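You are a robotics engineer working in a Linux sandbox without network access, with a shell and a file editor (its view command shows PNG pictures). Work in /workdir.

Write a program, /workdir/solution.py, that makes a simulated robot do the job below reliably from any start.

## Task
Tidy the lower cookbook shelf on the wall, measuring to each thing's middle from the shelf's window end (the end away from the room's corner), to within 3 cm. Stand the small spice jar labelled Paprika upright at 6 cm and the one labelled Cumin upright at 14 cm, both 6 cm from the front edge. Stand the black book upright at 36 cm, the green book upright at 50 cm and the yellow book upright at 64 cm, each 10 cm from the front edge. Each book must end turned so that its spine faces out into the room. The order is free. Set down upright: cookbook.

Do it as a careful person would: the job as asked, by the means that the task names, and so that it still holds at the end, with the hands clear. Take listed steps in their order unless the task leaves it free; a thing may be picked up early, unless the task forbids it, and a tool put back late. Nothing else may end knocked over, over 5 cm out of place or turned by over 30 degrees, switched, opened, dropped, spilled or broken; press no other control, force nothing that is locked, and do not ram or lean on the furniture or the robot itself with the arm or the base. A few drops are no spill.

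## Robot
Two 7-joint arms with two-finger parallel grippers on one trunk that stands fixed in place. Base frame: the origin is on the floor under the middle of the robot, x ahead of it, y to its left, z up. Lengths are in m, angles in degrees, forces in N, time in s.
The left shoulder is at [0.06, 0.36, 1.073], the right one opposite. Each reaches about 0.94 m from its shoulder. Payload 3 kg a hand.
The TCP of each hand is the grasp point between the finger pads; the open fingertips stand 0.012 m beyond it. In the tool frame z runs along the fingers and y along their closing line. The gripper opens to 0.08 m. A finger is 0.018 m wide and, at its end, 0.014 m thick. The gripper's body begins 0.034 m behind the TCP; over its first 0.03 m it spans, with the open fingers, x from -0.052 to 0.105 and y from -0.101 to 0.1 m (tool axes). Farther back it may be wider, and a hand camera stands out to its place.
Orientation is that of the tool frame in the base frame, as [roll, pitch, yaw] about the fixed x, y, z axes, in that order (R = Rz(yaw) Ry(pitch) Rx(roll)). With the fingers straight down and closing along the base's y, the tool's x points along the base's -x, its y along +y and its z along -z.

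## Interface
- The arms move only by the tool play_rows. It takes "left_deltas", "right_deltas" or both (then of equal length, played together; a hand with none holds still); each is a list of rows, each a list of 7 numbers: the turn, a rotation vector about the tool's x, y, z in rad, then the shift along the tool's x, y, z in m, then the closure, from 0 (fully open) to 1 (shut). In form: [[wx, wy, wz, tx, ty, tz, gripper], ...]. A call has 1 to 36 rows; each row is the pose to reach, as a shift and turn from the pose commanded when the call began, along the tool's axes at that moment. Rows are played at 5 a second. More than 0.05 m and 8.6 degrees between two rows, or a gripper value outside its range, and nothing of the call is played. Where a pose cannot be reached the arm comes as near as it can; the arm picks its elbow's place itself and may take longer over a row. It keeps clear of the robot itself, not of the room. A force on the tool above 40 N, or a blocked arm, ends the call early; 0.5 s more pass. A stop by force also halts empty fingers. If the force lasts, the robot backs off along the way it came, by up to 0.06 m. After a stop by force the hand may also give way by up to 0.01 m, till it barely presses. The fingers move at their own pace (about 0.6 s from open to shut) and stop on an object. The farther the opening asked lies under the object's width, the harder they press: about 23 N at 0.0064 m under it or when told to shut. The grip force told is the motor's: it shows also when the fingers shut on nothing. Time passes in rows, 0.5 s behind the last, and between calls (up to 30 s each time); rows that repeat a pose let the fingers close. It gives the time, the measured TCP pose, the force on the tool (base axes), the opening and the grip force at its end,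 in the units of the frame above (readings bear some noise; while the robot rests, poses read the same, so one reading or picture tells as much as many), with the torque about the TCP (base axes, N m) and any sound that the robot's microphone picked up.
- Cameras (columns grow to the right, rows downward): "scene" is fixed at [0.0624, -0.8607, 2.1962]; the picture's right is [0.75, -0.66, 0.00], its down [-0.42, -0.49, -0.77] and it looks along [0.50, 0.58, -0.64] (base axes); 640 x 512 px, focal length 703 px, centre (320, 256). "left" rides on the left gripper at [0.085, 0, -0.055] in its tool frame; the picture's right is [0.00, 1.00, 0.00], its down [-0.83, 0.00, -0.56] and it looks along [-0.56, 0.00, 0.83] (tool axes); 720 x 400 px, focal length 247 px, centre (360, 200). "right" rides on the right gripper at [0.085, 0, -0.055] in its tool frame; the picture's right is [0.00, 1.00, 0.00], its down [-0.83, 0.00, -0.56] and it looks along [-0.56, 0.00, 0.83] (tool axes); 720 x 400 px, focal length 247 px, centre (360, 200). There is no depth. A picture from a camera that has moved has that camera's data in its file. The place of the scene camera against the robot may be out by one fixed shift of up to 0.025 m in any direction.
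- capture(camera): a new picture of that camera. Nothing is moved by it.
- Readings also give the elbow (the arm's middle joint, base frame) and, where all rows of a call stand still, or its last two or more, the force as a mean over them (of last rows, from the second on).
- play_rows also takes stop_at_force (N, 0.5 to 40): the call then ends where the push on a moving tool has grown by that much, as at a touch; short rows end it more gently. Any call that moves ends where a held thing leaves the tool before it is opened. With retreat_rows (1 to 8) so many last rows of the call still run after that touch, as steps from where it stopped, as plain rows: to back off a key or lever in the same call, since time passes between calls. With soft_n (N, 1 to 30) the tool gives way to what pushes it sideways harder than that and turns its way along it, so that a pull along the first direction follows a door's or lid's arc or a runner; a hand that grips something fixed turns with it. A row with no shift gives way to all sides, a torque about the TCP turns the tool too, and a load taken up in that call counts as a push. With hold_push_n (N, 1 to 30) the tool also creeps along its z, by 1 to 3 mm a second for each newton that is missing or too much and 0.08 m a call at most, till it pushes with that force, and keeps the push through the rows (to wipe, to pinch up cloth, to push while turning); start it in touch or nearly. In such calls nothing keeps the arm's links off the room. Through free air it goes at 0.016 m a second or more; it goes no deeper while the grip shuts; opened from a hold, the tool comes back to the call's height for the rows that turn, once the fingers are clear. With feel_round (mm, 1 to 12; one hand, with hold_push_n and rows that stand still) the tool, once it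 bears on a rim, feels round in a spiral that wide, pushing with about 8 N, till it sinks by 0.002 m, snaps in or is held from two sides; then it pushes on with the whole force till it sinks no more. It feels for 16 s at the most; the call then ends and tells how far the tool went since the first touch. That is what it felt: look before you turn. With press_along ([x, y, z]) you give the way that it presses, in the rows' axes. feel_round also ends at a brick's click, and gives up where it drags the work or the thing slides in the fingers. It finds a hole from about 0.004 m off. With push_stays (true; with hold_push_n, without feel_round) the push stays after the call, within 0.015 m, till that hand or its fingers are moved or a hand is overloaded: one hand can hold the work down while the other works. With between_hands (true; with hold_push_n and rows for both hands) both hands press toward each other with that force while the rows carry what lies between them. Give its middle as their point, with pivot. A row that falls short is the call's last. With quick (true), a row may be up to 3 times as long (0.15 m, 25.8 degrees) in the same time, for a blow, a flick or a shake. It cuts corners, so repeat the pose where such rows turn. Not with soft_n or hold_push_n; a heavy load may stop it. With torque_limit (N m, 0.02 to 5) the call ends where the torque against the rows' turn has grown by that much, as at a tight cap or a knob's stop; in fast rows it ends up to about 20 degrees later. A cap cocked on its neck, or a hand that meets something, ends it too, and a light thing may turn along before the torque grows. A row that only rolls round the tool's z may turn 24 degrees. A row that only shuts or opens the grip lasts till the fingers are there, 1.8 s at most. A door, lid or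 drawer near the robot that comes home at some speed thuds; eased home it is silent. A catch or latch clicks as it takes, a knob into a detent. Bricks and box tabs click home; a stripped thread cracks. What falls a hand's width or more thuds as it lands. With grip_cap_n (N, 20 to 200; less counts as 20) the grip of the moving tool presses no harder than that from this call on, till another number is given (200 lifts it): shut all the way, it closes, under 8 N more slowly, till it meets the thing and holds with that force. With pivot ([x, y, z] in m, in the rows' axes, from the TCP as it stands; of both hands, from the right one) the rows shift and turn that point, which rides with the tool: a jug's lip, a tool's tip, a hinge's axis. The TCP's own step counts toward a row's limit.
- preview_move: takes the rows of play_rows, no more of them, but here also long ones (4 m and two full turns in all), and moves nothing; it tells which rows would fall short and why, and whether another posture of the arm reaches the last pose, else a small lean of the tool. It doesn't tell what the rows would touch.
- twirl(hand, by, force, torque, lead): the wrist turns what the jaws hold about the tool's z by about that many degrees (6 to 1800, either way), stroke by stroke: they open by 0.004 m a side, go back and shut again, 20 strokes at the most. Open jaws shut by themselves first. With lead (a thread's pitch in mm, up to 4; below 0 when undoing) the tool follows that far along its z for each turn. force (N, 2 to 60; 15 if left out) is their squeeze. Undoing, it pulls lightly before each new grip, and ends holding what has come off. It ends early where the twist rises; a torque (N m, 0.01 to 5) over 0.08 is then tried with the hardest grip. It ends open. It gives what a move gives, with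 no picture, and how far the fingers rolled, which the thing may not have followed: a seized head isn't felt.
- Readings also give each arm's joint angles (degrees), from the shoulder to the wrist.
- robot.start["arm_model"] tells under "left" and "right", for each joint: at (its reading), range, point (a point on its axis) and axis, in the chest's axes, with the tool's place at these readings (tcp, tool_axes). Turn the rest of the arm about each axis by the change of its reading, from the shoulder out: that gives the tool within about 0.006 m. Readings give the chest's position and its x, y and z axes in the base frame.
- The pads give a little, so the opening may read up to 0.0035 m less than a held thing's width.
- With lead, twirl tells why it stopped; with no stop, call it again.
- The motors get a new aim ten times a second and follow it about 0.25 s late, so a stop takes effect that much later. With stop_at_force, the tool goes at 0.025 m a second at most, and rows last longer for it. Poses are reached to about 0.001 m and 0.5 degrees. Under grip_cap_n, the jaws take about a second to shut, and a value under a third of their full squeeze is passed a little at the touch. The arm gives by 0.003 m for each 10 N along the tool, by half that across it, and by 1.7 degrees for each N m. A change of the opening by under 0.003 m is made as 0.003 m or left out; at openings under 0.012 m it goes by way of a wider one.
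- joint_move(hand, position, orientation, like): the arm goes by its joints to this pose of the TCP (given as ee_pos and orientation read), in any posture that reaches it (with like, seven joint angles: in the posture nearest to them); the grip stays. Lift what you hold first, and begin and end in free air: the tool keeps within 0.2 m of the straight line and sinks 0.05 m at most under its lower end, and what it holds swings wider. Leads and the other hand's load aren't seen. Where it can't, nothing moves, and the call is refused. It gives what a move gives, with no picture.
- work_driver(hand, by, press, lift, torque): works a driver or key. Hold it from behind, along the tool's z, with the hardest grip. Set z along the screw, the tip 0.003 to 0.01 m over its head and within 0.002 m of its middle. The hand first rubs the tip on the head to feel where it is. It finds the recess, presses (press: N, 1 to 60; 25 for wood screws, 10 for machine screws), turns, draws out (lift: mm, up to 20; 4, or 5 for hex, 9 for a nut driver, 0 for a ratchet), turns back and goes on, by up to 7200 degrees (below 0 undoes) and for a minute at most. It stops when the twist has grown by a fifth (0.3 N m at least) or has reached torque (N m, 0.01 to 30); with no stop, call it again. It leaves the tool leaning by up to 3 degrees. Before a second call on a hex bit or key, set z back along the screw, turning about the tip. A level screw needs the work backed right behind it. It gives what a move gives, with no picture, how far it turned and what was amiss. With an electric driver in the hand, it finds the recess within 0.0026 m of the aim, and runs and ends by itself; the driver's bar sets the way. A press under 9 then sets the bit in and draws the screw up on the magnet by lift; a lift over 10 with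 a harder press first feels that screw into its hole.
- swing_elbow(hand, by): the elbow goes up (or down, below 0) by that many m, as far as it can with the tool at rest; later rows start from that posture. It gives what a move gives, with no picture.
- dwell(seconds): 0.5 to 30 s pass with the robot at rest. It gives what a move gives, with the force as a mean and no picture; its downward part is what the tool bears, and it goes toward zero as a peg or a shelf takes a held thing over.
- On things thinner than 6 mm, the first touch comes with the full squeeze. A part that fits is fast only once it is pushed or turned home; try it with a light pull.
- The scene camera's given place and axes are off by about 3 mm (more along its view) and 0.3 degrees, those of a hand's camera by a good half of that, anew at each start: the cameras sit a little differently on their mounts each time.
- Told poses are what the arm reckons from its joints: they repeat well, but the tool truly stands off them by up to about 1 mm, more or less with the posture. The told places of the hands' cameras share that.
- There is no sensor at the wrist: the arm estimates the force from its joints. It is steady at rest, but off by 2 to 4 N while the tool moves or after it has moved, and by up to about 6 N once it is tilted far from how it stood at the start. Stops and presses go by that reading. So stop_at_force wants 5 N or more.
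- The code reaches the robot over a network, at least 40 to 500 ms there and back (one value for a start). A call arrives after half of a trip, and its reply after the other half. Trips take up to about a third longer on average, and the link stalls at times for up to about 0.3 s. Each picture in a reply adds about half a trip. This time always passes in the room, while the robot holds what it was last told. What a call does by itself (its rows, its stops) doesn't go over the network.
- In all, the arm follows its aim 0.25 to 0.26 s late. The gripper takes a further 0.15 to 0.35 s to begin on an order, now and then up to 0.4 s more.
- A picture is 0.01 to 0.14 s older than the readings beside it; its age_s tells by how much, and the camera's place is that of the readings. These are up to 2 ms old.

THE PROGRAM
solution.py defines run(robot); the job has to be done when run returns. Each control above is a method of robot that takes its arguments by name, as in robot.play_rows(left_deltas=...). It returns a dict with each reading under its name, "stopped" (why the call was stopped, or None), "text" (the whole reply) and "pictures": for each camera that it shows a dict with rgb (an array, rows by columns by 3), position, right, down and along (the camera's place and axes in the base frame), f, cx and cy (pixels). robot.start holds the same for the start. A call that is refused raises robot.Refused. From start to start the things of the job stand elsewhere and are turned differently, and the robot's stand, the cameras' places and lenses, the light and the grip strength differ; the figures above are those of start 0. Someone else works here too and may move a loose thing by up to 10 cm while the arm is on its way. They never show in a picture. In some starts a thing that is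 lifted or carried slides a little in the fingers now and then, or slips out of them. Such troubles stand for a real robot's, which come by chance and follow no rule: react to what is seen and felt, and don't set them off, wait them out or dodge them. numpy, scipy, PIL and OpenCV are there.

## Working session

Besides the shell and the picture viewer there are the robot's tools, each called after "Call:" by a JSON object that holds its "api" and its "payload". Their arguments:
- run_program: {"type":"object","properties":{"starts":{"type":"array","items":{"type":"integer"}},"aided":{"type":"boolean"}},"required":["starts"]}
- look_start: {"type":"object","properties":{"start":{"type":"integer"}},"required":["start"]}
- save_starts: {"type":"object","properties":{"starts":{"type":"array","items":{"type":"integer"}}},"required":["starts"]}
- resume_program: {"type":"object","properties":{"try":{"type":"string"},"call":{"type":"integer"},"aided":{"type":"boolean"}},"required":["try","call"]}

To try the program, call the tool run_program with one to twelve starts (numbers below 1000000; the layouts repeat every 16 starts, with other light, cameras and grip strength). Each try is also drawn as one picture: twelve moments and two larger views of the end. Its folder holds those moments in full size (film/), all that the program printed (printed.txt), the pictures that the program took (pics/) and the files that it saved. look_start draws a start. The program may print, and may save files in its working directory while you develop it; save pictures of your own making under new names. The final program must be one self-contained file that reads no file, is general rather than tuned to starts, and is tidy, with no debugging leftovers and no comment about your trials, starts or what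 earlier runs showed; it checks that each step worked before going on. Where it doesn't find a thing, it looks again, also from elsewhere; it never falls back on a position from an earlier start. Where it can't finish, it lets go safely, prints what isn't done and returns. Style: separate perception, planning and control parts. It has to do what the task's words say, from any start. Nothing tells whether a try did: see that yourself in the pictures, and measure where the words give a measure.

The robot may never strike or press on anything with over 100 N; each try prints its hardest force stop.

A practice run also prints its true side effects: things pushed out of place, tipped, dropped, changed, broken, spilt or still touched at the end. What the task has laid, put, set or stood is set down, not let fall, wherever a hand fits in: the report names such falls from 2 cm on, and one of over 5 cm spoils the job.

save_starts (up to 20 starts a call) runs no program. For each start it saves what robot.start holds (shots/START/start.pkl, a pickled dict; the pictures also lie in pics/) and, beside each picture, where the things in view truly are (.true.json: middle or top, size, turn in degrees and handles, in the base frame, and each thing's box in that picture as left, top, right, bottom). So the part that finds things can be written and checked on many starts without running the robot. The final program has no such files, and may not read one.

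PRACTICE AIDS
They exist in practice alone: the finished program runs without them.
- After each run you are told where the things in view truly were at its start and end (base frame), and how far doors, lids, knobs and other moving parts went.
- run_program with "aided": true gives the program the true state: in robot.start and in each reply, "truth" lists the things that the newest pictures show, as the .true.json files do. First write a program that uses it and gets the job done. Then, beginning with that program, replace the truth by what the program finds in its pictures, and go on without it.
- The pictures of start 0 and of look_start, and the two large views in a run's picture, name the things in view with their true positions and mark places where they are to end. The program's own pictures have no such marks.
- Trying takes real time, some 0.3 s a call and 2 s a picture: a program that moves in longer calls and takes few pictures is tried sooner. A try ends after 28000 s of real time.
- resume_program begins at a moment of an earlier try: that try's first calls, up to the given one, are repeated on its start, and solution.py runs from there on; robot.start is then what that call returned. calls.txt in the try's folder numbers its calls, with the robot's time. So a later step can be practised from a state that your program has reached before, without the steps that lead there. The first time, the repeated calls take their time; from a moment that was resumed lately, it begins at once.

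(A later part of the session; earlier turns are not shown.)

```bash
cd /workdir; cat src/c_plan.py
```

```text
# ======================================================================================
# Planning
# ======================================================================================

FULL_OPENING = 0.08
CAMERA_IN_TOOL = np.array([0.085, 0.0, -0.055])
CAMERA_LEAN = 34.0       # degrees between a hand camera's view and the fingers
LIFT = 0.012             # things are carried this high, so that a slip does no harm
STANDOFF = 0.03          # how far the hand stays in front of the shelf between two jobs
MIN_HAND_GAP, GOOD_HAND_GAP = 0.003, 0.009
MIN_ARM_GAP, GOOD_ARM_GAP = 0.008, 0.04
PLACE_TOLERANCE, TURN_TOLERANCE = 0.018, 14.0

# The fixed surroundings, as (low corner, high corner) in the shelf frame.
BOARD = ((0, 0, -SHELF_THICKNESS), (SHELF_DEPTH, SHELF_LENGTH, 0))
CONTENTS = ((0, 0, 0), (SHELF_DEPTH, SHELF_LENGTH, 0.23))   # wherever a thing could stand
FURNITURE = (
    ((0, 0, SHELF_SPACING - SHELF_THICKNESS), (SHELF_DEPTH, SHELF_LENGTH, SHELF_SPACING + 0.12)),
    ((SHELF_DEPTH, -2, -2), (1, 3, 2)),                   # wall
    ((0.04, 0.02, 0.27), (SHELF_DEPTH, 0.06, 0.34)),      # brackets of the upper shelf
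    ((0.13, 0.02, 0.20), (SHELF_DEPTH, 0.06, 0.27)),
    ((0.04, 0.82, 0.27), (SHELF_DEPTH, 0.86, 0.34)),
    ((0.13, 0.82, 0.20), (SHELF_DEPTH, 0.86, 0.27)),
    ((-2, 0.9, -2), (1, 3, -0.16)),                       # the counter beyond the corner and what stands on it
    ((-2, 1.05, -2), (-0.4, 3, 0.04)),
    ((-2, 1.14, -2), (1, 3, 2)),
    ((-0.45, -2, -2), (1, 0.05, -0.1)),                   # the counter at the window and what stands on it
    ((-0.45, -2, -2), (1, -0.3, 0.15)),
    ((0.1, -2, -2), (1, -0.08, 2)),
)


def tool_rotation(pitch, yaw=0.0, camera_up=True):
    """Fingers pointing at the wall, dipped by pitch, swung by yaw and closing level."""
    level = np.array([[0.0, 0.0, 1.0], [0.0, -1.0, 0.0], [1.0, 0.0, 0.0]])
    return turn(0.0 if camera_up else 180.0, pitch, yaw) @ level


class HandShape:
    """Points on the surface of a hand, in the tool frame."""

    def __init__(self, spacing):
        self.body = np.vstack([
            box_surface((-0.021, -0.102, -0.06), (0.021, 0.102, -0.034), spacing),
            box_surface((-0.034, -0.102, -0.10), (0.034, 0.102, -0.06), 2 * spacing),
            box_surface((0.03, -0.008, -0.085), (0.07, 0.008, -0.06), spacing),
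            box_surface((0.068, -0.018, -0.088), (0.108, 0.018, -0.045), spacing),
        ])
        finger = box_surface((-0.0105, 0, -0.034), (0.0105, 0.014, 0.012), spacing)
        finger[:, 1] *= np.interp(finger[:, 2], (-0.034, -0.004), (1.9, 1.0))
        self.finger = finger

    def points(self, opening):
        finger = self.finger + (0, opening / 2, 0)
        return np.vstack([self.body, finger, finger * (1, -1, 1)])


FINE_HAND, ROUGH_HAND = HandShape(0.009), HandShape(0.035)

# Balls (x, y, z, radius) in the tool frame round the palm with its camera, and round a shut finger.
PALM = np.array([(0, y, -0.068, 0.037) for y in (-0.075, -0.025, 0.025, 0.075)]
                + [(0.045, 0, -0.072, 0.02), (0.087, 0, -0.066, 0.034)])
FINGER = np.array([(0, 0.007, 0.001, 0.014), (0, 0.015, -0.014, 0.012), (0, 0.021, -0.027, 0.013),
                   (0, 0.024, -0.04, 0.018)])


def distance(points, things=(), boxes=(BOARD,) + FURNITURE, far=0.03):
    """Signed distance from each point to the nearest of these things and boxes, up to far."""
    flat = points.reshape(-1, 3)
    nearest = np.full(len(flat), far)
    x, y, z = np.ascontiguousarray(flat.T)

    def around(middle, half):
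        (x0, y0, z0), (x1, y1, z1) = middle - half - far, middle + half + far
        return np.flatnonzero((x > x0) & (x < x1) & (y > y0) & (y < y1) & (z > z0) & (z < z1))

    for low, high in np.array(boxes, float).reshape(-1, 2, 3):
        middle, half = (low + high) / 2, (high - low) / 2
        near = around(middle, half)
        nearest[near] = np.minimum(nearest[near], box_distance(flat[near] - middle, half))
    for thing in things:
        near = around(thing.pose[:3, 3], np.abs(thing.pose[:3, :3]) @ thing.half)
        nearest[near] = np.minimum(nearest[near], thing_distance(flat[near], thing))
    return nearest.reshape(points.shape[:-1])


def shortfall(value, wanted):
    return np.maximum(0.0, 1.0 - value / wanted) ** 2


class Arm:
    """Kinematics and bulk of one arm in the base frame. Postures come in stacks, in radians."""

    def __init__(self, reading, hand):
        model = reading["arm_model"][hand]
        chest = transform(reading["chest position"],
                          Rotation.from_matrix(np.array(reading["chest axes"]).T).as_matrix())
        self.rest = np.radians(model["at"])
        self.low, self.high = np.radians(model["range"]).T
        self.points = apply(chest, np.array(model["point"]))
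        self.axes = unit(np.array(model["axis"]) @ chest[:3, :3].T)
        self.rest_tool = chest @ transform(
            model["tcp"], Rotation.from_matrix(np.array(model["tool_axes"]).T).as_matrix())
        self.cross = np.array([np.cross(np.eye(3), axis) for axis in self.axes])
        self.shoulder = self.points[1]
        self.ball_links, self.ball_centres, self.ball_radii = map(np.array, zip(*self._bulk()))

    def _bulk(self):
        """Balls (link, centre, radius) that cover the arm in its rest posture."""
        upper = unit(self.points[2] - self.shoulder)
        elbow, wrist, flange = self.points[[3, 4, 6]]
        fore = self.axes[4] * np.sign(self.axes[4] @ (wrist - elbow))
        bulge = self.axes[5] * np.sign(self.axes[0, 2])
        _, y, z = self.rest_tool[:3, :3].T
        balls = [(1, self.shoulder + d * upper, 0.065) for d in (0.18, 0.26)]
        balls += [(2, elbow + d * self.axes[3], 0.062) for d in (-0.055, 0.055)]
        balls += [(3, wrist - d * fore, 0.062) for d in (0.32, 0.26, 0.2)]
        balls += [(4, wrist - d * fore + side * bulge, radius) for d, side, radius in
                  ((0.14, 0.05, 0.045), (0.075, 0.075, 0.045), (0.0, 0.075, 0.055))]
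        balls += [(5, wrist, 0.055)] + [(5, flange - d * z, 0.048) for d in (0.145, 0.09, 0.04)]
        balls += [(6, flange - 0.025 * z + d * y, 0.036) for d in (-0.06, 0.06)]
        return balls

    def _links(self, postures):
        angles = (np.atleast_2d(postures) - self.rest)[..., None, None]
        joints = np.tile(np.eye(4), (len(angles), 7, 1, 1))
        spin = np.eye(3) + np.sin(angles) * self.cross + (1 - np.cos(angles)) * (self.cross @ self.cross)
        joints[..., :3, :3] = spin
        joints[..., :3, 3] = self.points - (spin @ self.points[..., None])[..., 0]
        for i in range(1, 7):
            joints[:, i] = joints[:, i - 1] @ joints[:, i]
        return joints

    def _tool_and_jacobian(self, postures):
        links = self._links(postures)
        tool = links[:, 6] @ self.rest_tool
        axes = (links[..., :3, :3] @ self.axes[..., None])[..., 0]
        levers = tool[:, None, :3, 3] - apply(links, self.points[:, None])[:, :, 0]
        return tool, np.concatenate([np.cross(axes, levers), axes / 4], 2).transpose(0, 2, 1)

    def tool(self, postures):
        return self._links(postures)[:, 6] @ self.rest_tool

    def balls(self, postures):
        return apply(self._links(postures)[:, self.ball_links], self.ball_centres[:, None])[:, :, 0]

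    def cover(self, posture, tool, opening):
        """Balls (x, y, z, radius) round the whole arm and its hand."""
        finger = FINGER + (0, opening / 2, 0, 0)
        hand = np.vstack([PALM, finger, finger * (1, -1, 1, 1)])
        return np.vstack([np.column_stack([self.balls(posture)[0], self.ball_radii]),
                          np.column_stack([apply(tool, hand[:, :3]), hand[:, 3]])])

    def slack(self, postures):
        """Degrees left to the nearest joint limit."""
        return np.degrees(np.minimum(postures - self.low, self.high - postures).min(-1))

    def agility(self, postures):
        """Near zero where the tool can no longer move in some direction."""
        return np.linalg.svd(self._tool_and_jacobian(postures)[1], compute_uv=False)[:, -1]

    def solve(self, targets, seeds, rounds, centring=0.0):
        """Postures near the seeds, and whether they reach the targets. Centring eases the joints."""
        postures = np.array(seeds, float)
        middle, span = (self.low + self.high) / 2, (self.high - self.low) / 2
        for left in range(rounds, -1, -1):
            tool, jacobian = self._tool_and_jacobian(postures)
            spin = Rotation.from_matrix(targets[:, :3, :3] @ tool[:, :3, :3].transpose(0, 2, 1))
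            error = np.hstack([targets[:, :3, 3] - tool[:, :3, 3], spin.as_rotvec() / 4])
            if left == 0:
                return postures, np.linalg.norm(error, axis=1) < 0.001
            off_middle = (postures - middle) / span
            drift = -(0.04 * off_middle + 0.25 * off_middle ** 7) * centring * (left > 3)
            rest = error[..., None] - jacobian @ drift[..., None]
            damped = jacobian @ jacobian.transpose(0, 2, 1) + 2e-4 * np.eye(6)
            step = drift + (jacobian.transpose(0, 2, 1) @ np.linalg.solve(damped, rest))[..., 0]
            step /= np.maximum(1.0, np.abs(step).max(1, keepdims=True) / 0.4)
            postures = np.clip(postures + step, self.low + 0.03, self.high - 0.03)


@dataclass(frozen=True, eq=False)
class Route:
    """One way to move a thing, and the tool poses that follow from it."""
    thing: Thing
    grip: np.ndarray         # the tool's pose in the thing's frame
    target: np.ndarray       # the thing's pose once it is set down
    play: float = 0.024      # by how much the fingers open wider than the thing to go round it
    lane: float = None       # None for straight across, else how far from the front edge it is carried

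    @property
    def openings(self):
        """Of the fingers: on the way in, while they move the thing, and on the way out."""
        return self.thing.size[1] + np.array([self.play, 0.0, 0.016])

    @property
    def entry(self):
        return way_out(self.thing.pose @ self.grip)[::-1]

    @property
    def exit(self):
        return way_out(self.target @ self.grip)

    @property
    def carry(self):
        grasp, release = self.thing.pose @ self.grip, self.target @ self.grip
        tools = [grasp, shifted(grasp, (0, 0, LIFT))]
        if self.lane is not None:
            tools += [shifted(grasp, (self.lane - self.thing.pose[0, 3], 0, LIFT)),
                      shifted(release, (self.lane - self.target[0, 3], 0, LIFT))]
        return tools + [shifted(release, LIFT * self._rise), release]

    @property
    def _rise(self):
        """A lifted book swings in the grip and trails its far corner: it is lowered round that."""
        lever = self.thing.half[0] - self.grip[0, 3]
        return np.array([0.0 if self.thing.is_jar else (self.target @ self.grip)[2, 3] / lever, 0.0, 1.0])

    def landing(self, tool):
        """Where the tool goes from anywhere on the way to stand its load firmly on the shelf."""
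        return shifted(tool, ((self.target @ self.grip)[2, 3] - 0.002 - tool[2, 3]) * self._rise)

    def left_at(self, tool):
        """The thing as it stands when the tool lets go of it at that pose."""
        pose = tool @ np.linalg.inv(self.grip)
        return self.thing.at(self.thing.standing(*pose[:2, 3], 0.0 if self.thing.is_jar else heading(pose)))

    def waypoints(self):
        return self.entry + self.carry[1:] + self.exit[1:]

    def carry_gap(self, waypoints, others):
        """The least gap that the hand and its load leave along these tool poses."""
        tools = interpolate(waypoints, 0.02, 6)
        load = apply(tools @ np.linalg.inv(self.grip), skin(self.thing))
        return min(distance(load, others, FURNITURE).min(), hand_gap(waypoints, self.openings[1], others))

    def settled(self, others):
        """(route, cost) with the opening and lane that suit the neighbours best, or None."""
        def gap_cost(gap):
            return 2 * shortfall(gap, GOOD_HAND_GAP) if gap >= MIN_HAND_GAP else np.inf

        def cheapest(choices, gap_of):
            best, best_cost = None, np.inf
            for choice, cost in choices:
                if cost < best_cost and (cost := cost + gap_cost(gap_of(choice))) < best_cost:
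                    best, best_cost = choice, cost
            return best, best_cost

        route, entry_cost = cheapest(
            [(replace(self, play=play), cost) for play, cost in ((0.026, 0.0), (0.02, 0.1), (0.013, 0.4))],
            lambda choice: hand_gap(choice.entry, choice.openings[0], others))
        exit_cost = gap_cost(hand_gap(self.exit, self.openings[2], others))
        if not np.isfinite(entry_cost + exit_cost):
            return None
        route, carry_cost = cheapest([(replace(route, lane=lane), cost) for lane, cost in lanes(self.thing)],
                                     lambda choice: choice.carry_gap(choice.carry, others))
        return route and (route, max(entry_cost, exit_cost) + carry_cost)


class Push(Route):
    """A route on which shut fingers slide a book toward the wall by its spine."""
    openings = (0.0, 0.0, 0.0)

    @property
    def carry(self):
        return [self.thing.pose @ self.grip, self.target @ self.grip]


def way_out(tool):
    """From a grasp straight back till the fingers are free, then out in front of the shelf."""
    fingers = tool[:3, 2]
    free = shifted(tool, -0.055 * fingers)
    deepest = apply(free, ROUGH_HAND.points(FULL_OPENING))[:, 0].max()
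    outward = np.array([-1.0, 0.0, -fingers[2]])
    return [tool, free, shifted(free, max(0.0, STANDOFF + deepest) * outward)]


def hand_gap(waypoints, opening, others):
    return distance(apply(interpolate(waypoints, 0.015, 6), FINE_HAND.points(opening)), others).min()


def lanes(thing):
    """(lane, cost): straight across, or along the shelf at some distance from its front edge."""
    if thing.is_jar:
        return [(None, 0.0), (0.035, 0.4), (0.1, 0.4), (0.17, 0.6)]
    return [(None, 0.0), (thing.half[0], 0.05), (thing.half[0] - 0.025, 0.5)]


def jar_grips(jar):
    """(grip, cost) from many sides for a standing jar, taken by its body under the lid."""
    for (pitch, height), yaw in itertools.product(((12, 0.064), (22, 0.068)), range(-75, 76, 15)):
        rotation = tool_rotation(pitch, yaw)
        tool = transform(jar.pose[:3, 3] * (1, 1, 0) + (0, 0, height) - 0.003 * rotation[:, 2], rotation)
        yield np.linalg.inv(jar.pose) @ tool, abs(yaw) / 150 + pitch / 200


def book_grips(book):
    """(grip, cost) over the spine. Low and deep is best: the book swings least in such a grip."""
    body = FINE_HAND.body[np.abs(FINE_HAND.body[:, 1]) < 0.03]
    top = book.size[2]
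    styles = [(0, True, 0.1), (8, True, 0.1), (15, True, top - 0.06), (22, True, top - 0.045),
              (30, True, top - 0.04), (10, False, 0.13), (22, False, 0.14), (28, False, top - 0.03),
              (34, False, top - 0.022), (40, False, top - 0.018)]
    for pitch, camera_up, height in styles:
        rotation = tool_rotation(pitch, 0, camera_up)
        grips = {depth: transform((depth - book.half[0], 0, height - book.half[2]), rotation)
                 for depth in np.arange(0.029, 0.01, -0.002)}
        clear = [depth for depth, grip in grips.items()
                 if box_distance(apply(grip, body), book.half).min() > 0.004]
        for depth in clear[:7:3]:
            yield grips[depth], (0.03 - depth) * 30 + (height - 0.1) * 6 + 0.3 * (not camera_up)


def routes(thing, place):
    """(route, cost) for all ways to hold a thing and stand it at a place, the most natural first."""
    found = []
    for grip, cost in (jar_grips if thing.is_jar else book_grips)(thing):
        if thing.is_jar:
            fingers = (thing.pose @ grip)[:3, 2]
            spin = heading(thing.pose) - np.degrees(np.arctan2(fingers[1], fingers[0]))
            found += [(Route(thing, grip, thing.standing(*place, spin + yaw)), cost + abs(yaw) / 100)
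                      for yaw in (-25, 0, 25)]
        else:
            found.append((Route(thing, grip, thing.standing(*place)), cost))
    inward, aside = place - thing.pose[:2, 3]
    if not thing.is_jar and inward > 0.01 and abs(aside) < 0.002:
        for pitch in (0, 10, 20):
            touch = transform((-thing.half[0] - 0.016, 0, 0.1 - thing.half[2]), tool_rotation(pitch))
            found.append((Push(thing, touch, thing.pose @ transform((inward, 0, 0))), 1.0))
    return sorted(found, key=lambda pair: pair[1])


def in_place(thing):
    return (np.linalg.norm(thing.pose[:2, 3] - thing.goal) < PLACE_TOLERANCE
            and (thing.is_jar or abs(heading(thing.pose)) < TURN_TOLERANCE))


def clearings(thing, place, others):
    """(other thing, free spot) for moves that may clear a thing's way to a place, the likeliest first."""
    low, high = sorted((thing.pose[1, 3], place[1]))
    for other in sorted(others, key=lambda other: abs(other.pose[1, 3] - thing.pose[1, 3])):
        x, y = other.pose[:2, 3]
        deepest = SHELF_DEPTH - other.half[0] - 0.012
        depths = (0.06, 0.14) if other.is_jar else (x, min(x + 0.034, deepest), deepest)
        shifts = (0, 0.05, -0.05, 0.11, -0.11, 0.2) + (() if other.is_jar else (0.02, -0.02))
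        spots = dict.fromkeys((depth, y + shift) for shift in sorted(shifts, key=abs) for depth in depths)
        rest = [thing] + [third for third in others if third is not other]
        for spot in [other.goal, *spots] if low - 0.16 < y < high + 0.16 else ():
            if (np.hypot(spot[0] - x, spot[1] - y) > 0.015 and 0.05 < spot[1] < SHELF_LENGTH - 0.05
                    and distance(apply(other.standing(*spot), skin(other)), rest, FURNITURE).min() > MIN_HAND_GAP):
                yield other, spot


@dataclass(frozen=True, eq=False)
class Plan:
    """A way through the air for one hand, and the route that begins at its end."""
    hand: str
    cost: float
    postures: np.ndarray     # that the arm should pass through on the way
    route: Route = None


class Planner:
    """Chooses hands, grips, viewpoints and ways through the air. It moves nothing."""

    def __init__(self, start):
        self.arms = {hand: Arm(start, hand) for hand in HANDS}
        self.random = np.random.default_rng(0)
        mast = [(-0.18, 0.0, z, 0.04) for z in np.arange(0.8, 1.5, 0.06)] + [(-0.16, 0.0, 1.56, 0.1)]
        feet = [(*(arm.shoulder - (0, 0, d)), 0.095) for arm in self.arms.values() for d in (0, 0.12, 0.24)]
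        self.trunk = np.array(mast + feet)

    def arm_gap(self, hand, stack, world, postures, with_hand):
        """For each posture of a stack, its gap to the room, the things and the rest of the robot."""
        arm, idle = self.arms[hand], other_hand(hand)
        shape = ROUGH_HAND.points(FULL_OPENING)
        balls, tools = arm.balls(stack), arm.tool(stack)
        to_shelf = np.linalg.inv(world.shelf)
        gap = (distance(apply(to_shelf, balls), world.known(), far=0.12) - arm.ball_radii).min(1)
        if with_hand:
            gap = np.minimum(gap, distance(apply(to_shelf @ tools, shape), world.known(),
                                           (BOARD, CONTENTS) + FURNITURE, far=0.06).min(1))
        palm = np.vstack([PALM, (0, 0, -0.015, 0.04)])
        centres = np.concatenate([balls, apply(tools, palm[:, :3])], 1)
        radii = np.append(arm.ball_radii, palm[:, 3])
        idle_tool = self.arms[idle].tool(postures[idle])[0]
        fixed = np.vstack([self.trunk, self.arms[idle].cover(postures[idle], idle_tool, FULL_OPENING)])
        links = np.append(arm.ball_links, np.full(len(palm), 6))
        near, far = links <= 1, links >= 5
        clear = np.linalg.norm(centres[:, ~near, None] - fixed[:, :3], axis=-1) - radii[~near, None] - fixed[:, 3]
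        folded = (np.linalg.norm(centres[:, near, None] - centres[:, None, far], axis=-1)
                  - radii[near, None] - radii[far])
        return np.minimum(gap, np.minimum(clear.min((1, 2)), folded.min((1, 2))))

    def _strain(self, hand, stack, world, postures, with_hand):
        """How awkward each posture is, and its gap."""
        arm, gap = self.arms[hand], self.arm_gap(hand, stack, world, postures, with_hand)
        return (3 * shortfall(arm.slack(stack), 30) + 2 * shortfall(gap, GOOD_ARM_GAP)
                + 4 * shortfall(arm.agility(stack), 0.09)), gap

    def follow(self, hand, stack, paths, world, postures):
        """The worst strain of each posture on its path of tool poses, infinite where it cannot
        follow. The arm follows rows with the least joint motion, as is done here."""
        worst = np.zeros(len(stack))
        alive = np.arange(len(stack))
        for step in range(max(map(len, paths))):
            targets = world.shelf @ np.array([paths[i][min(step, len(paths[i]) - 1)] for i in alive])
            after, good = self.arms[hand].solve(targets, stack, 5)
            strain, gap = self._strain(hand, after, world, postures, False)
            good &= (gap > MIN_ARM_GAP) & (np.abs(after - stack).max(1) < 0.5)
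            worst[alive] = np.where(good, np.maximum(worst[alive], strain), np.inf)
            alive, stack = alive[good], after[good]
            if not good.any():
                break
        return worst

    def _openings(self, hand, paths, world, postures, seeds):
        """(cost, index of the path, posture) for postures in which the paths can be begun."""
        arm = self.arms[hand]
        owner = np.repeat(np.arange(len(paths)), seeds)
        stack = 0.6 * self.random.uniform(arm.low, arm.high, (len(owner), 7)) + 0.2 * (arm.low + arm.high)
        stack[:, [0, 2]] = postures[hand][[0, 2]] + self.random.normal(0, 0.4, (len(owner), 2))
        stack[::seeds] = postures[hand]
        centring = self.random.uniform(0, 1, (len(owner), 1)) ** 2
        stack, good = arm.solve(world.shelf @ np.array([paths[i][0] for i in owner]), stack, 45, centring)
        good &= self.arm_gap(hand, stack, world, postures, True) > MIN_ARM_GAP
        if not good.any():
            return []
        owner, stack = owner[good], stack[good]
        cost = self.follow(hand, stack, [paths[i] for i in owner], world, postures)
        cost += 0.1 * np.linalg.norm(stack - postures[hand], axis=1) + 0.1 * stack[:, 2] ** 2
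        return [entry for entry in zip(cost, owner, stack) if np.isfinite(entry[0])]

    def _approach(self, hand, goal, path, world, postures, tries=48):
        """The best (cost, postures) from where the arm is to the start of a path, or None.
        Curves toward the goal posture only suggest the tool's way; the arm is made to track it."""
        arm, start = self.arms[hand], postures[hand]
        span = np.abs(goal - start).max()
        shares = np.linspace(0, 1, int(span / 0.12) + 8)[1:, None, None]
        bends = self.random.normal(0, 1, (tries, 7)) * np.linspace(0, 0.25 + 0.25 * span, tries)[:, None]
        curves = start + shares * (goal - start) + 4 * shares * (1 - shares) * bends
        ends = np.array([start, goal])
        start_gap, goal_gap = self.arm_gap(hand, ends, world, postures, True)
        trail, worst = np.tile(start, (tries, 1, 1)), np.zeros(tries)
        good = np.ones(tries, bool)
        for share, curve in zip(shares.ravel(), curves):
            stack, reached = arm.solve(arm.tool(curve), trail[:, -1], 5)
            strain, gap = self._strain(hand, stack, world, postures, True)
            needed = min(0.02, min(start_gap + 0.03 * share, goal_gap + 0.03 * (1 - share)) - 0.008)
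            good &= reached & (gap > needed) & (np.abs(stack - trail[:, -1]).max(1) < 0.4)
            trail, worst = np.concatenate([trail, stack[:, None]], 1), np.maximum(worst, strain)
        if not good.any():
            return None
        trail, worst = trail[good], worst[good]
        cost = (self.follow(hand, trail[:, -1], [path] * len(trail), world, postures) + 0.4 * worst
                + 0.1 * np.linalg.norm(np.diff(trail, axis=1), axis=2).sum(1) + 0.1 * trail[:, -1, 2] ** 2)
        return (cost.min(), trail[cost.argmin(), 1:]) if np.isfinite(cost.min()) else None

    def _plans(self, hand, jobs, world, postures, seeds, wanted=4):
        """Plans for the most promising of some jobs, each a (cost, path of tool poses, route)."""
        openings = self._openings(hand, [path for _, path, _ in jobs], world, postures, seeds)
        plans, tried = [], []
        for _, i, goal in sorted(openings, key=lambda entry: entry[0] + jobs[entry[1]][0]):
            if len(plans) == wanted or len(tried) == 3 * wanted:
                break
            if all(np.abs(goal - other).max() > (0.5 if i == j else 0.15) for j, other in tried):
                tried.append((i, goal))
                cost, path, route = jobs[i]
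                if found := self._approach(hand, goal, path, world, postures):
                    plans.append(Plan(hand, cost + found[0], found[1], route))
        return plans

    def moves(self, name, place, world, postures, parked, batch=14):
        """Plans that stand a thing at a place while the other arm is parked, the best first."""
        others, plans = world.known(but=name), []
        candidates = routes(world.things[name], place)
        for first in range(0, len(candidates), batch):
            if any(plan.cost < candidates[first][1] + 0.8 for plan in plans):
                break
            settled = [(route.settled(others), cost) for route, cost in candidates[first:first + batch]]
            jobs = [(cost + found[1], interpolate(found[0].waypoints(), 0.05, 12), found[0])
                    for found, cost in settled if found]
            for hand in HANDS if jobs else ():
                plans += self._plans(hand, jobs, world, {**parked, hand: postures[hand]}, seeds=20)
        return sorted(plans, key=lambda plan: plan.cost)

    def _first_moves(self, name, place, detours, world, postures, parked):
        """Plans for the first of so many moves out of the way that let a thing go to a place."""
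        if detours == 0:
            return self.moves(name, place, world, postures, parked)
        for other, spot in clearings(world.things[name], place, world.known(but=name)):
            if (self.moves(name, place, world.supposing(other.at(other.standing(*spot))), parked, parked)
                    and (plans := self._first_moves(other.name, spot, detours - 1, world, postures, parked))):
                return plans
        return []

    def next_moves(self, names, world, postures, parked):
        """(name, plans) for the first of these things that can be brought nearer to its place, or None."""
        for name, detours in itertools.product(names, range(3)):
            if plans := self._first_moves(name, world.things[name].goal, detours, world, postures, parked):
                return name, plans
        return None

    def views(self, hand, eye_y, aim_y, world, postures):
        """Plans that bring a hand's camera before the shelf near eye_y, looking at aim_y."""
        jobs = []
        for back, aside, up, camera_up in itertools.product(
                (0.2, 0.26, 0.32), (-0.12, 0.0, 0.12), (0.2, 0.26, 0.32), (True, False)):
            eye = np.array([-back, eye_y + aside, up])
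            sight = unit(np.array([0.06, aim_y, 0.06]) - eye)
            lean = 4 - CAMERA_LEAN if camera_up else CAMERA_LEAN - 10
            rotation = tool_rotation(np.degrees(np.arcsin(-sight[2])) + lean,
                                     np.degrees(np.arctan2(sight[1], sight[0])), camera_up)
            cost = 3 * abs(back - 0.26) + 4 * abs(aside) + 3 * abs(up - 0.26) + 0.4 * (not camera_up)
            jobs.append((cost, [transform(eye - rotation @ CAMERA_IN_TOOL, rotation)], None))
        return sorted(self._plans(hand, jobs, world, postures, seeds=6, wanted=6), key=lambda plan: plan.cost)
```

```bash
cd /workdir; cat src/d_control.py
```

```text
# ======================================================================================
# Control
# ======================================================================================

ROWS_PER_CALL = 34
MOST_ROUNDS = 40
# Where along the shelf a hand's camera stands and where it looks: when parked, and when searching.
WATCH = {"left": (0.72, 0.6), "right": (0.1, 0.25)}
SEARCH = (("right", 0.36, 0.4), ("left", 0.52, 0.5), ("right", -0.04, 0.2), ("left", 0.84, 0.7))


class Trouble(Exception):
    """A step did not work, but the job can go on after a new look."""


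class Stuck(Exception):
    """The job cannot go on."""


class Body:
    """The robot's controls and its latest readings, in the base frame."""

    def __init__(self, robot, arms):
        self.robot, self.arms, self.reading = robot, arms, robot.start
        self.aims = {hand: self.opening(hand) for hand in HANDS}

    def tool(self, hand):
        return transform(self.reading[f"{hand}_ee_pos"], turn(*self.reading[f"{hand}_orientation"]))

    def opening(self, hand):
        return self.reading[f"{hand}_grip_width"]

    def holds(self, hand, width):
        return self.aims[hand] == 0 and abs(self.opening(hand) - width) < 0.005

    def postures(self):
        return {hand: np.radians(self.reading[f"{hand}_joint angles"]) for hand in HANDS}

    def _view(self, picture):
        return View(picture, np.vstack([self.arms[hand].cover(posture, self.tool(hand), self.opening(hand))
                                        for hand, posture in self.postures().items()]))

    def first_views(self):
        return [self._view(picture) for picture in self.robot.start["pictures"].values()]

    def view(self, camera):
        return self._view(self._call("capture", camera=camera)["pictures"][camera])

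    def _call(self, control, **arguments):
        try:
            return getattr(self.robot, control)(**arguments)
        except self.robot.Refused as refusal:
            raise Trouble(f"{control} was refused: {refusal}") from refusal

    def _rows(self, hand, tools):
        steps = np.linalg.inv(self.tool(hand)) @ tools
        closure = np.full(len(steps), np.clip(1 - self.aims[hand] / FULL_OPENING, 0, 1))
        rows = np.column_stack([Rotation.from_matrix(steps[:, :3, :3]).as_rotvec(), steps[:, :3, 3], closure])
        return {f"{hand}_deltas": rows.tolist()}

    def can_follow(self, hand, waypoints):
        tools = interpolate([self.tool(hand), *waypoints], 0.06, 15)[1:ROWS_PER_CALL]
        return "every row is in reach" in self._call("preview_move", **self._rows(hand, tools))["text"]

    def glide(self, hand, waypoints, force=None, step=0.012, angle_step=4):
        """Follows straight lines through the waypoints. Returns why it stopped early, or None."""
        tools = interpolate([self.tool(hand), *waypoints], step, angle_step)[1:]
        guard = {"stop_at_force": force} if force else {}
        for part in np.array_split(tools, -(-len(tools) // ROWS_PER_CALL)):
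            self.reading = self._call("play_rows", **self._rows(hand, part), **guard)
            if self.reading["stopped"]:
                return self.reading["stopped"]
        return f"the {hand} hand fell short" if apart(self.tool(hand), tools[-1]) > 0.008 else None

    def set_fingers(self, hand, opening):
        self.aims[hand] = opening
        self.reading = self._call("play_rows", **self._rows(hand, np.array([self.tool(hand)] * 3)))


class Tidier:
    """Does the job: look, choose a move, make it, check it. Poses are in the shelf frame."""

    def __init__(self, robot):
        self.planner = Planner(robot.start)
        self.body = Body(robot, self.planner.arms)
        self.world = World({thing.name: thing for thing in THINGS}, {thing.name for thing in THINGS})
        self.parked = {}         # the posture in which each hand last watched the shelf
        self.focus = None        # the thing for whose sake the last move was made
        self.surveyed = False    # whether nothing has happened since the last full look
        self.alarms = []         # things that seemed to have moved since the last finished move
        self.setbacks = 0        # troubles since the last finished move

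    # ---- moving a hand

    def tool(self, hand):
        return np.linalg.inv(self.world.shelf) @ self.body.tool(hand)

    def glide(self, hand, waypoints, **limits):
        if stopped := self.body.glide(hand, self.world.shelf @ np.array(waypoints), **limits):
            raise Trouble(stopped)

    def travel(self, plan):
        """Takes an empty hand through free air, as long as the arm keeps to the planned postures."""
        arm = self.planner.arms[plan.hand]
        for leg in np.array_split(plan.postures, -(-len(plan.postures) // 8)):
            if stopped := self.body.glide(plan.hand, arm.tool(leg), step=0.04, angle_step=8):
                raise Trouble(stopped)
            if np.abs(self.body.postures()[plan.hand] - leg[-1]).max() > 0.3:
                raise Trouble(f"the {plan.hand} arm took another posture")

    def withdraw(self, hand):
        if apply(self.tool(hand), ROUGH_HAND.points(FULL_OPENING))[:, 0].max() > -STANDOFF / 2:
            self.glide(hand, way_out(self.tool(hand))[1:], force=10)

    def go_and_look(self, hand, eye_y, aim_y):
        self.withdraw(hand)
        plans = self.planner.views(hand, eye_y, aim_y, self.world, self.body.postures())
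        if not plans:
            raise Trouble(f"the {hand} hand finds no way to its viewpoint")
        self.travel(plans[0])

    def is_parked(self, hand):
        return hand in self.parked and np.abs(self.body.postures()[hand] - self.parked[hand]).max() < 0.1

    def park(self, hand):
        if not self.is_parked(hand):
            self.go_and_look(hand, *WATCH[hand])
            self.parked[hand] = self.body.postures()[hand]

    # ---- looking

    def find_shelf(self):
        """Finds the shelf roughly. Where that fails, the hands draw back and look to either side."""
        if self.world.find_shelf(self.body.first_views()):
            return
        for yaw in (30, -60):
            for hand in HANDS:
                tool = self.body.tool(hand)
                aside = transform(tool[:3, 3] - (0.03, 0, 0), turn(yaw=yaw) @ tool[:3, :3])
                self.body.glide(hand, [aside], force=10)
            if self.world.find_shelf([self.body.view(camera) for camera in HANDS + ("scene",)]):
                return
        raise Stuck("the shelf is not to be seen")

    def survey(self):
        """Both hands stand back and everything is measured, from more places if something is missing."""
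        for hand in sorted(HANDS, key=lambda hand: -self.tool(hand)[0, 3]):
            self.park(hand)
        views = [self.body.view(hand) for hand in HANDS]
        if not self.world.known() and not self.world.find_shelf(views):
            self.parked.clear()
            raise Trouble("the shelf is not where it seemed to be")
        self.world.survey(views)
        for hand, eye_y, aim_y in SEARCH:
            if self.world.lost:
                self.go_and_look(hand, eye_y, aim_y)
                self.world.survey(views + [self.body.view(hand)])
                self.park(hand)
        if self.world.lost:
            raise Stuck("not found standing on the shelf: " + ", ".join(sorted(self.world.lost)))
        self.surveyed = True

    def watch(self, hand, but):
        """Makes sure that the other things have stayed put. Returns the hand's own view."""
        views = {camera: self.body.view(camera) for camera in HANDS}
        for thing in self.world.known(but):
            if self.alarms.count(thing.name) < 2 and self.world.stirred(views.values(), thing.name):
                self.alarms.append(thing.name)
                raise Trouble(f"the {thing.name} seems to have moved")
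        return views[hand]

    def aim(self, hand, route):
        """Looks at the thing from close by, and fits the route to where it is."""
        name = route.thing.name
        if not self.world.align([self.watch(hand, but=name)], name, within=0.013):
            raise Trouble(f"the {name} is not where it was")
        settled = replace(route, thing=self.world.things[name]).settled(self.world.known(but=name))
        if settled is None:
            raise Trouble(f"there is no room to move the {name} that way")
        return settled[0]

    # ---- handling a thing

    def reach(self, hand, route):
        """Brings the open fingers round the thing. Returns the route as fitted on the way."""
        route = self.aim(hand, route)
        self.body.set_fingers(hand, route.openings[0])
        if not self.body.can_follow(hand, self.world.shelf @ np.array(route.waypoints())):
            raise Trouble(f"the {hand} arm cannot follow the route")
        self.glide(hand, route.entry[:2])
        route = self.aim(hand, route)
        self.glide(hand, route.entry[1:], force=9)
        if self.world.stirred([self.body.view(hand)], route.thing.name):
            raise Trouble(f"the {route.thing.name} is not between the fingers")
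        return route

    def check_grip(self, hand, thing):
        if not self.body.holds(hand, thing.size[1]):
            raise Trouble(f"the {thing.name} is not in the grip")

    def carry(self, hand, route):
        """Grips the thing, lifts it a little and takes it over its place, leg by leg."""
        self.body.set_fingers(hand, 0.0)
        self.check_grip(hand, route.thing)
        self.glide(hand, route.carry[1:2], step=0.004)
        tools = interpolate(route.carry[1:-1], 0.02, 6)
        for leg in np.array_split(tools, -(-len(tools) // 7)):
            self.check_grip(hand, route.thing)
            self.glide(hand, leg, force=14)
            self.world.put(route.thing.at(self.tool(hand) @ np.linalg.inv(route.grip)))
            self.watch(hand, but=route.thing.name)

    def set_down(self, hand, route):
        """Lowers what the hand holds till the shelf bears it, and lets go."""
        if self.body.holds(hand, route.thing.size[1]):
            landing = self.world.shelf @ route.landing(self.tool(hand))
            self.body.glide(hand, [landing], force=7 if route.thing.is_jar else 18)
        self.world.put(route.left_at(self.tool(hand)))
        if self.body.opening(hand) > 0.003:
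            self.body.set_fingers(hand, max(route.openings[2], self.body.opening(hand) + 0.012))

    def push(self, hand, route):
        try:
            self.glide(hand, route.carry, force=14)
        finally:
            self.world.put(route.left_at(self.tool(hand)))

    def move(self, plan):
        hand, name = plan.hand, plan.route.thing.name
        self.surveyed = False
        self.travel(plan)
        route = self.reach(hand, plan.route)
        if isinstance(route, Push):
            self.push(hand, route)
        else:
            try:
                self.carry(hand, route)
            finally:
                self.set_down(hand, route)
        self.withdraw(hand)
        if not self.world.align([self.watch(hand, but=name)], name, within=0.025):
            raise Trouble(f"the {name} does not stand where it was set down")
        self.alarms, self.setbacks = [], 0

    # ---- the whole job

    def undone(self):
        return [name for name, thing in self.world.things.items()
                if name in self.world.lost or not in_place(thing)]

    def advance(self):
        """Makes the next move, or first parks the hand that would be in its way."""
        names = sorted(self.undone(), key=lambda name: name != self.focus)
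        found = self.planner.next_moves(names, self.world, self.body.postures(), self.parked)
        if not found and self.surveyed and self.setbacks >= 2:
            raise Stuck("there is no safe way to move what is left")
        if not found:
            raise Trouble("no move was found")
        self.focus, plans = found
        plan = plans[max(0, self.setbacks - 1) % len(plans)]
        if self.is_parked(other_hand(plan.hand)):
            self.move(plan)
        else:
            self.park(other_hand(plan.hand))

    def work(self):
        self.find_shelf()
        in_doubt = True
        for _ in range(MOST_ROUNDS):
            try:
                if in_doubt or not self.undone():
                    self.survey()
                    in_doubt = False
                    if not self.undone():
                        return
                self.advance()
            except Trouble as trouble:
                print(f"Looking again: {trouble}")
                in_doubt, self.setbacks = True, self.setbacks + 1
        raise Stuck("too many attempts")

    def stand_clear(self):
        for hand in HANDS if self.world.shelf is not None else ():
            try:
                self.withdraw(hand)
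            except Trouble as trouble:
                print(f"The {hand} hand could not draw back: {trouble}")


def run(robot):
    tidier = Tidier(robot)
    try:
        tidier.work()
        print("Done: both jars and all three books stand in their places.")
    except (Stuck, Trouble) as reason:
        tidier.stand_clear()
        print(f"Stopped, as {reason}. Not in place: {', '.join(tidier.undone()) or 'nothing known'}.")
```

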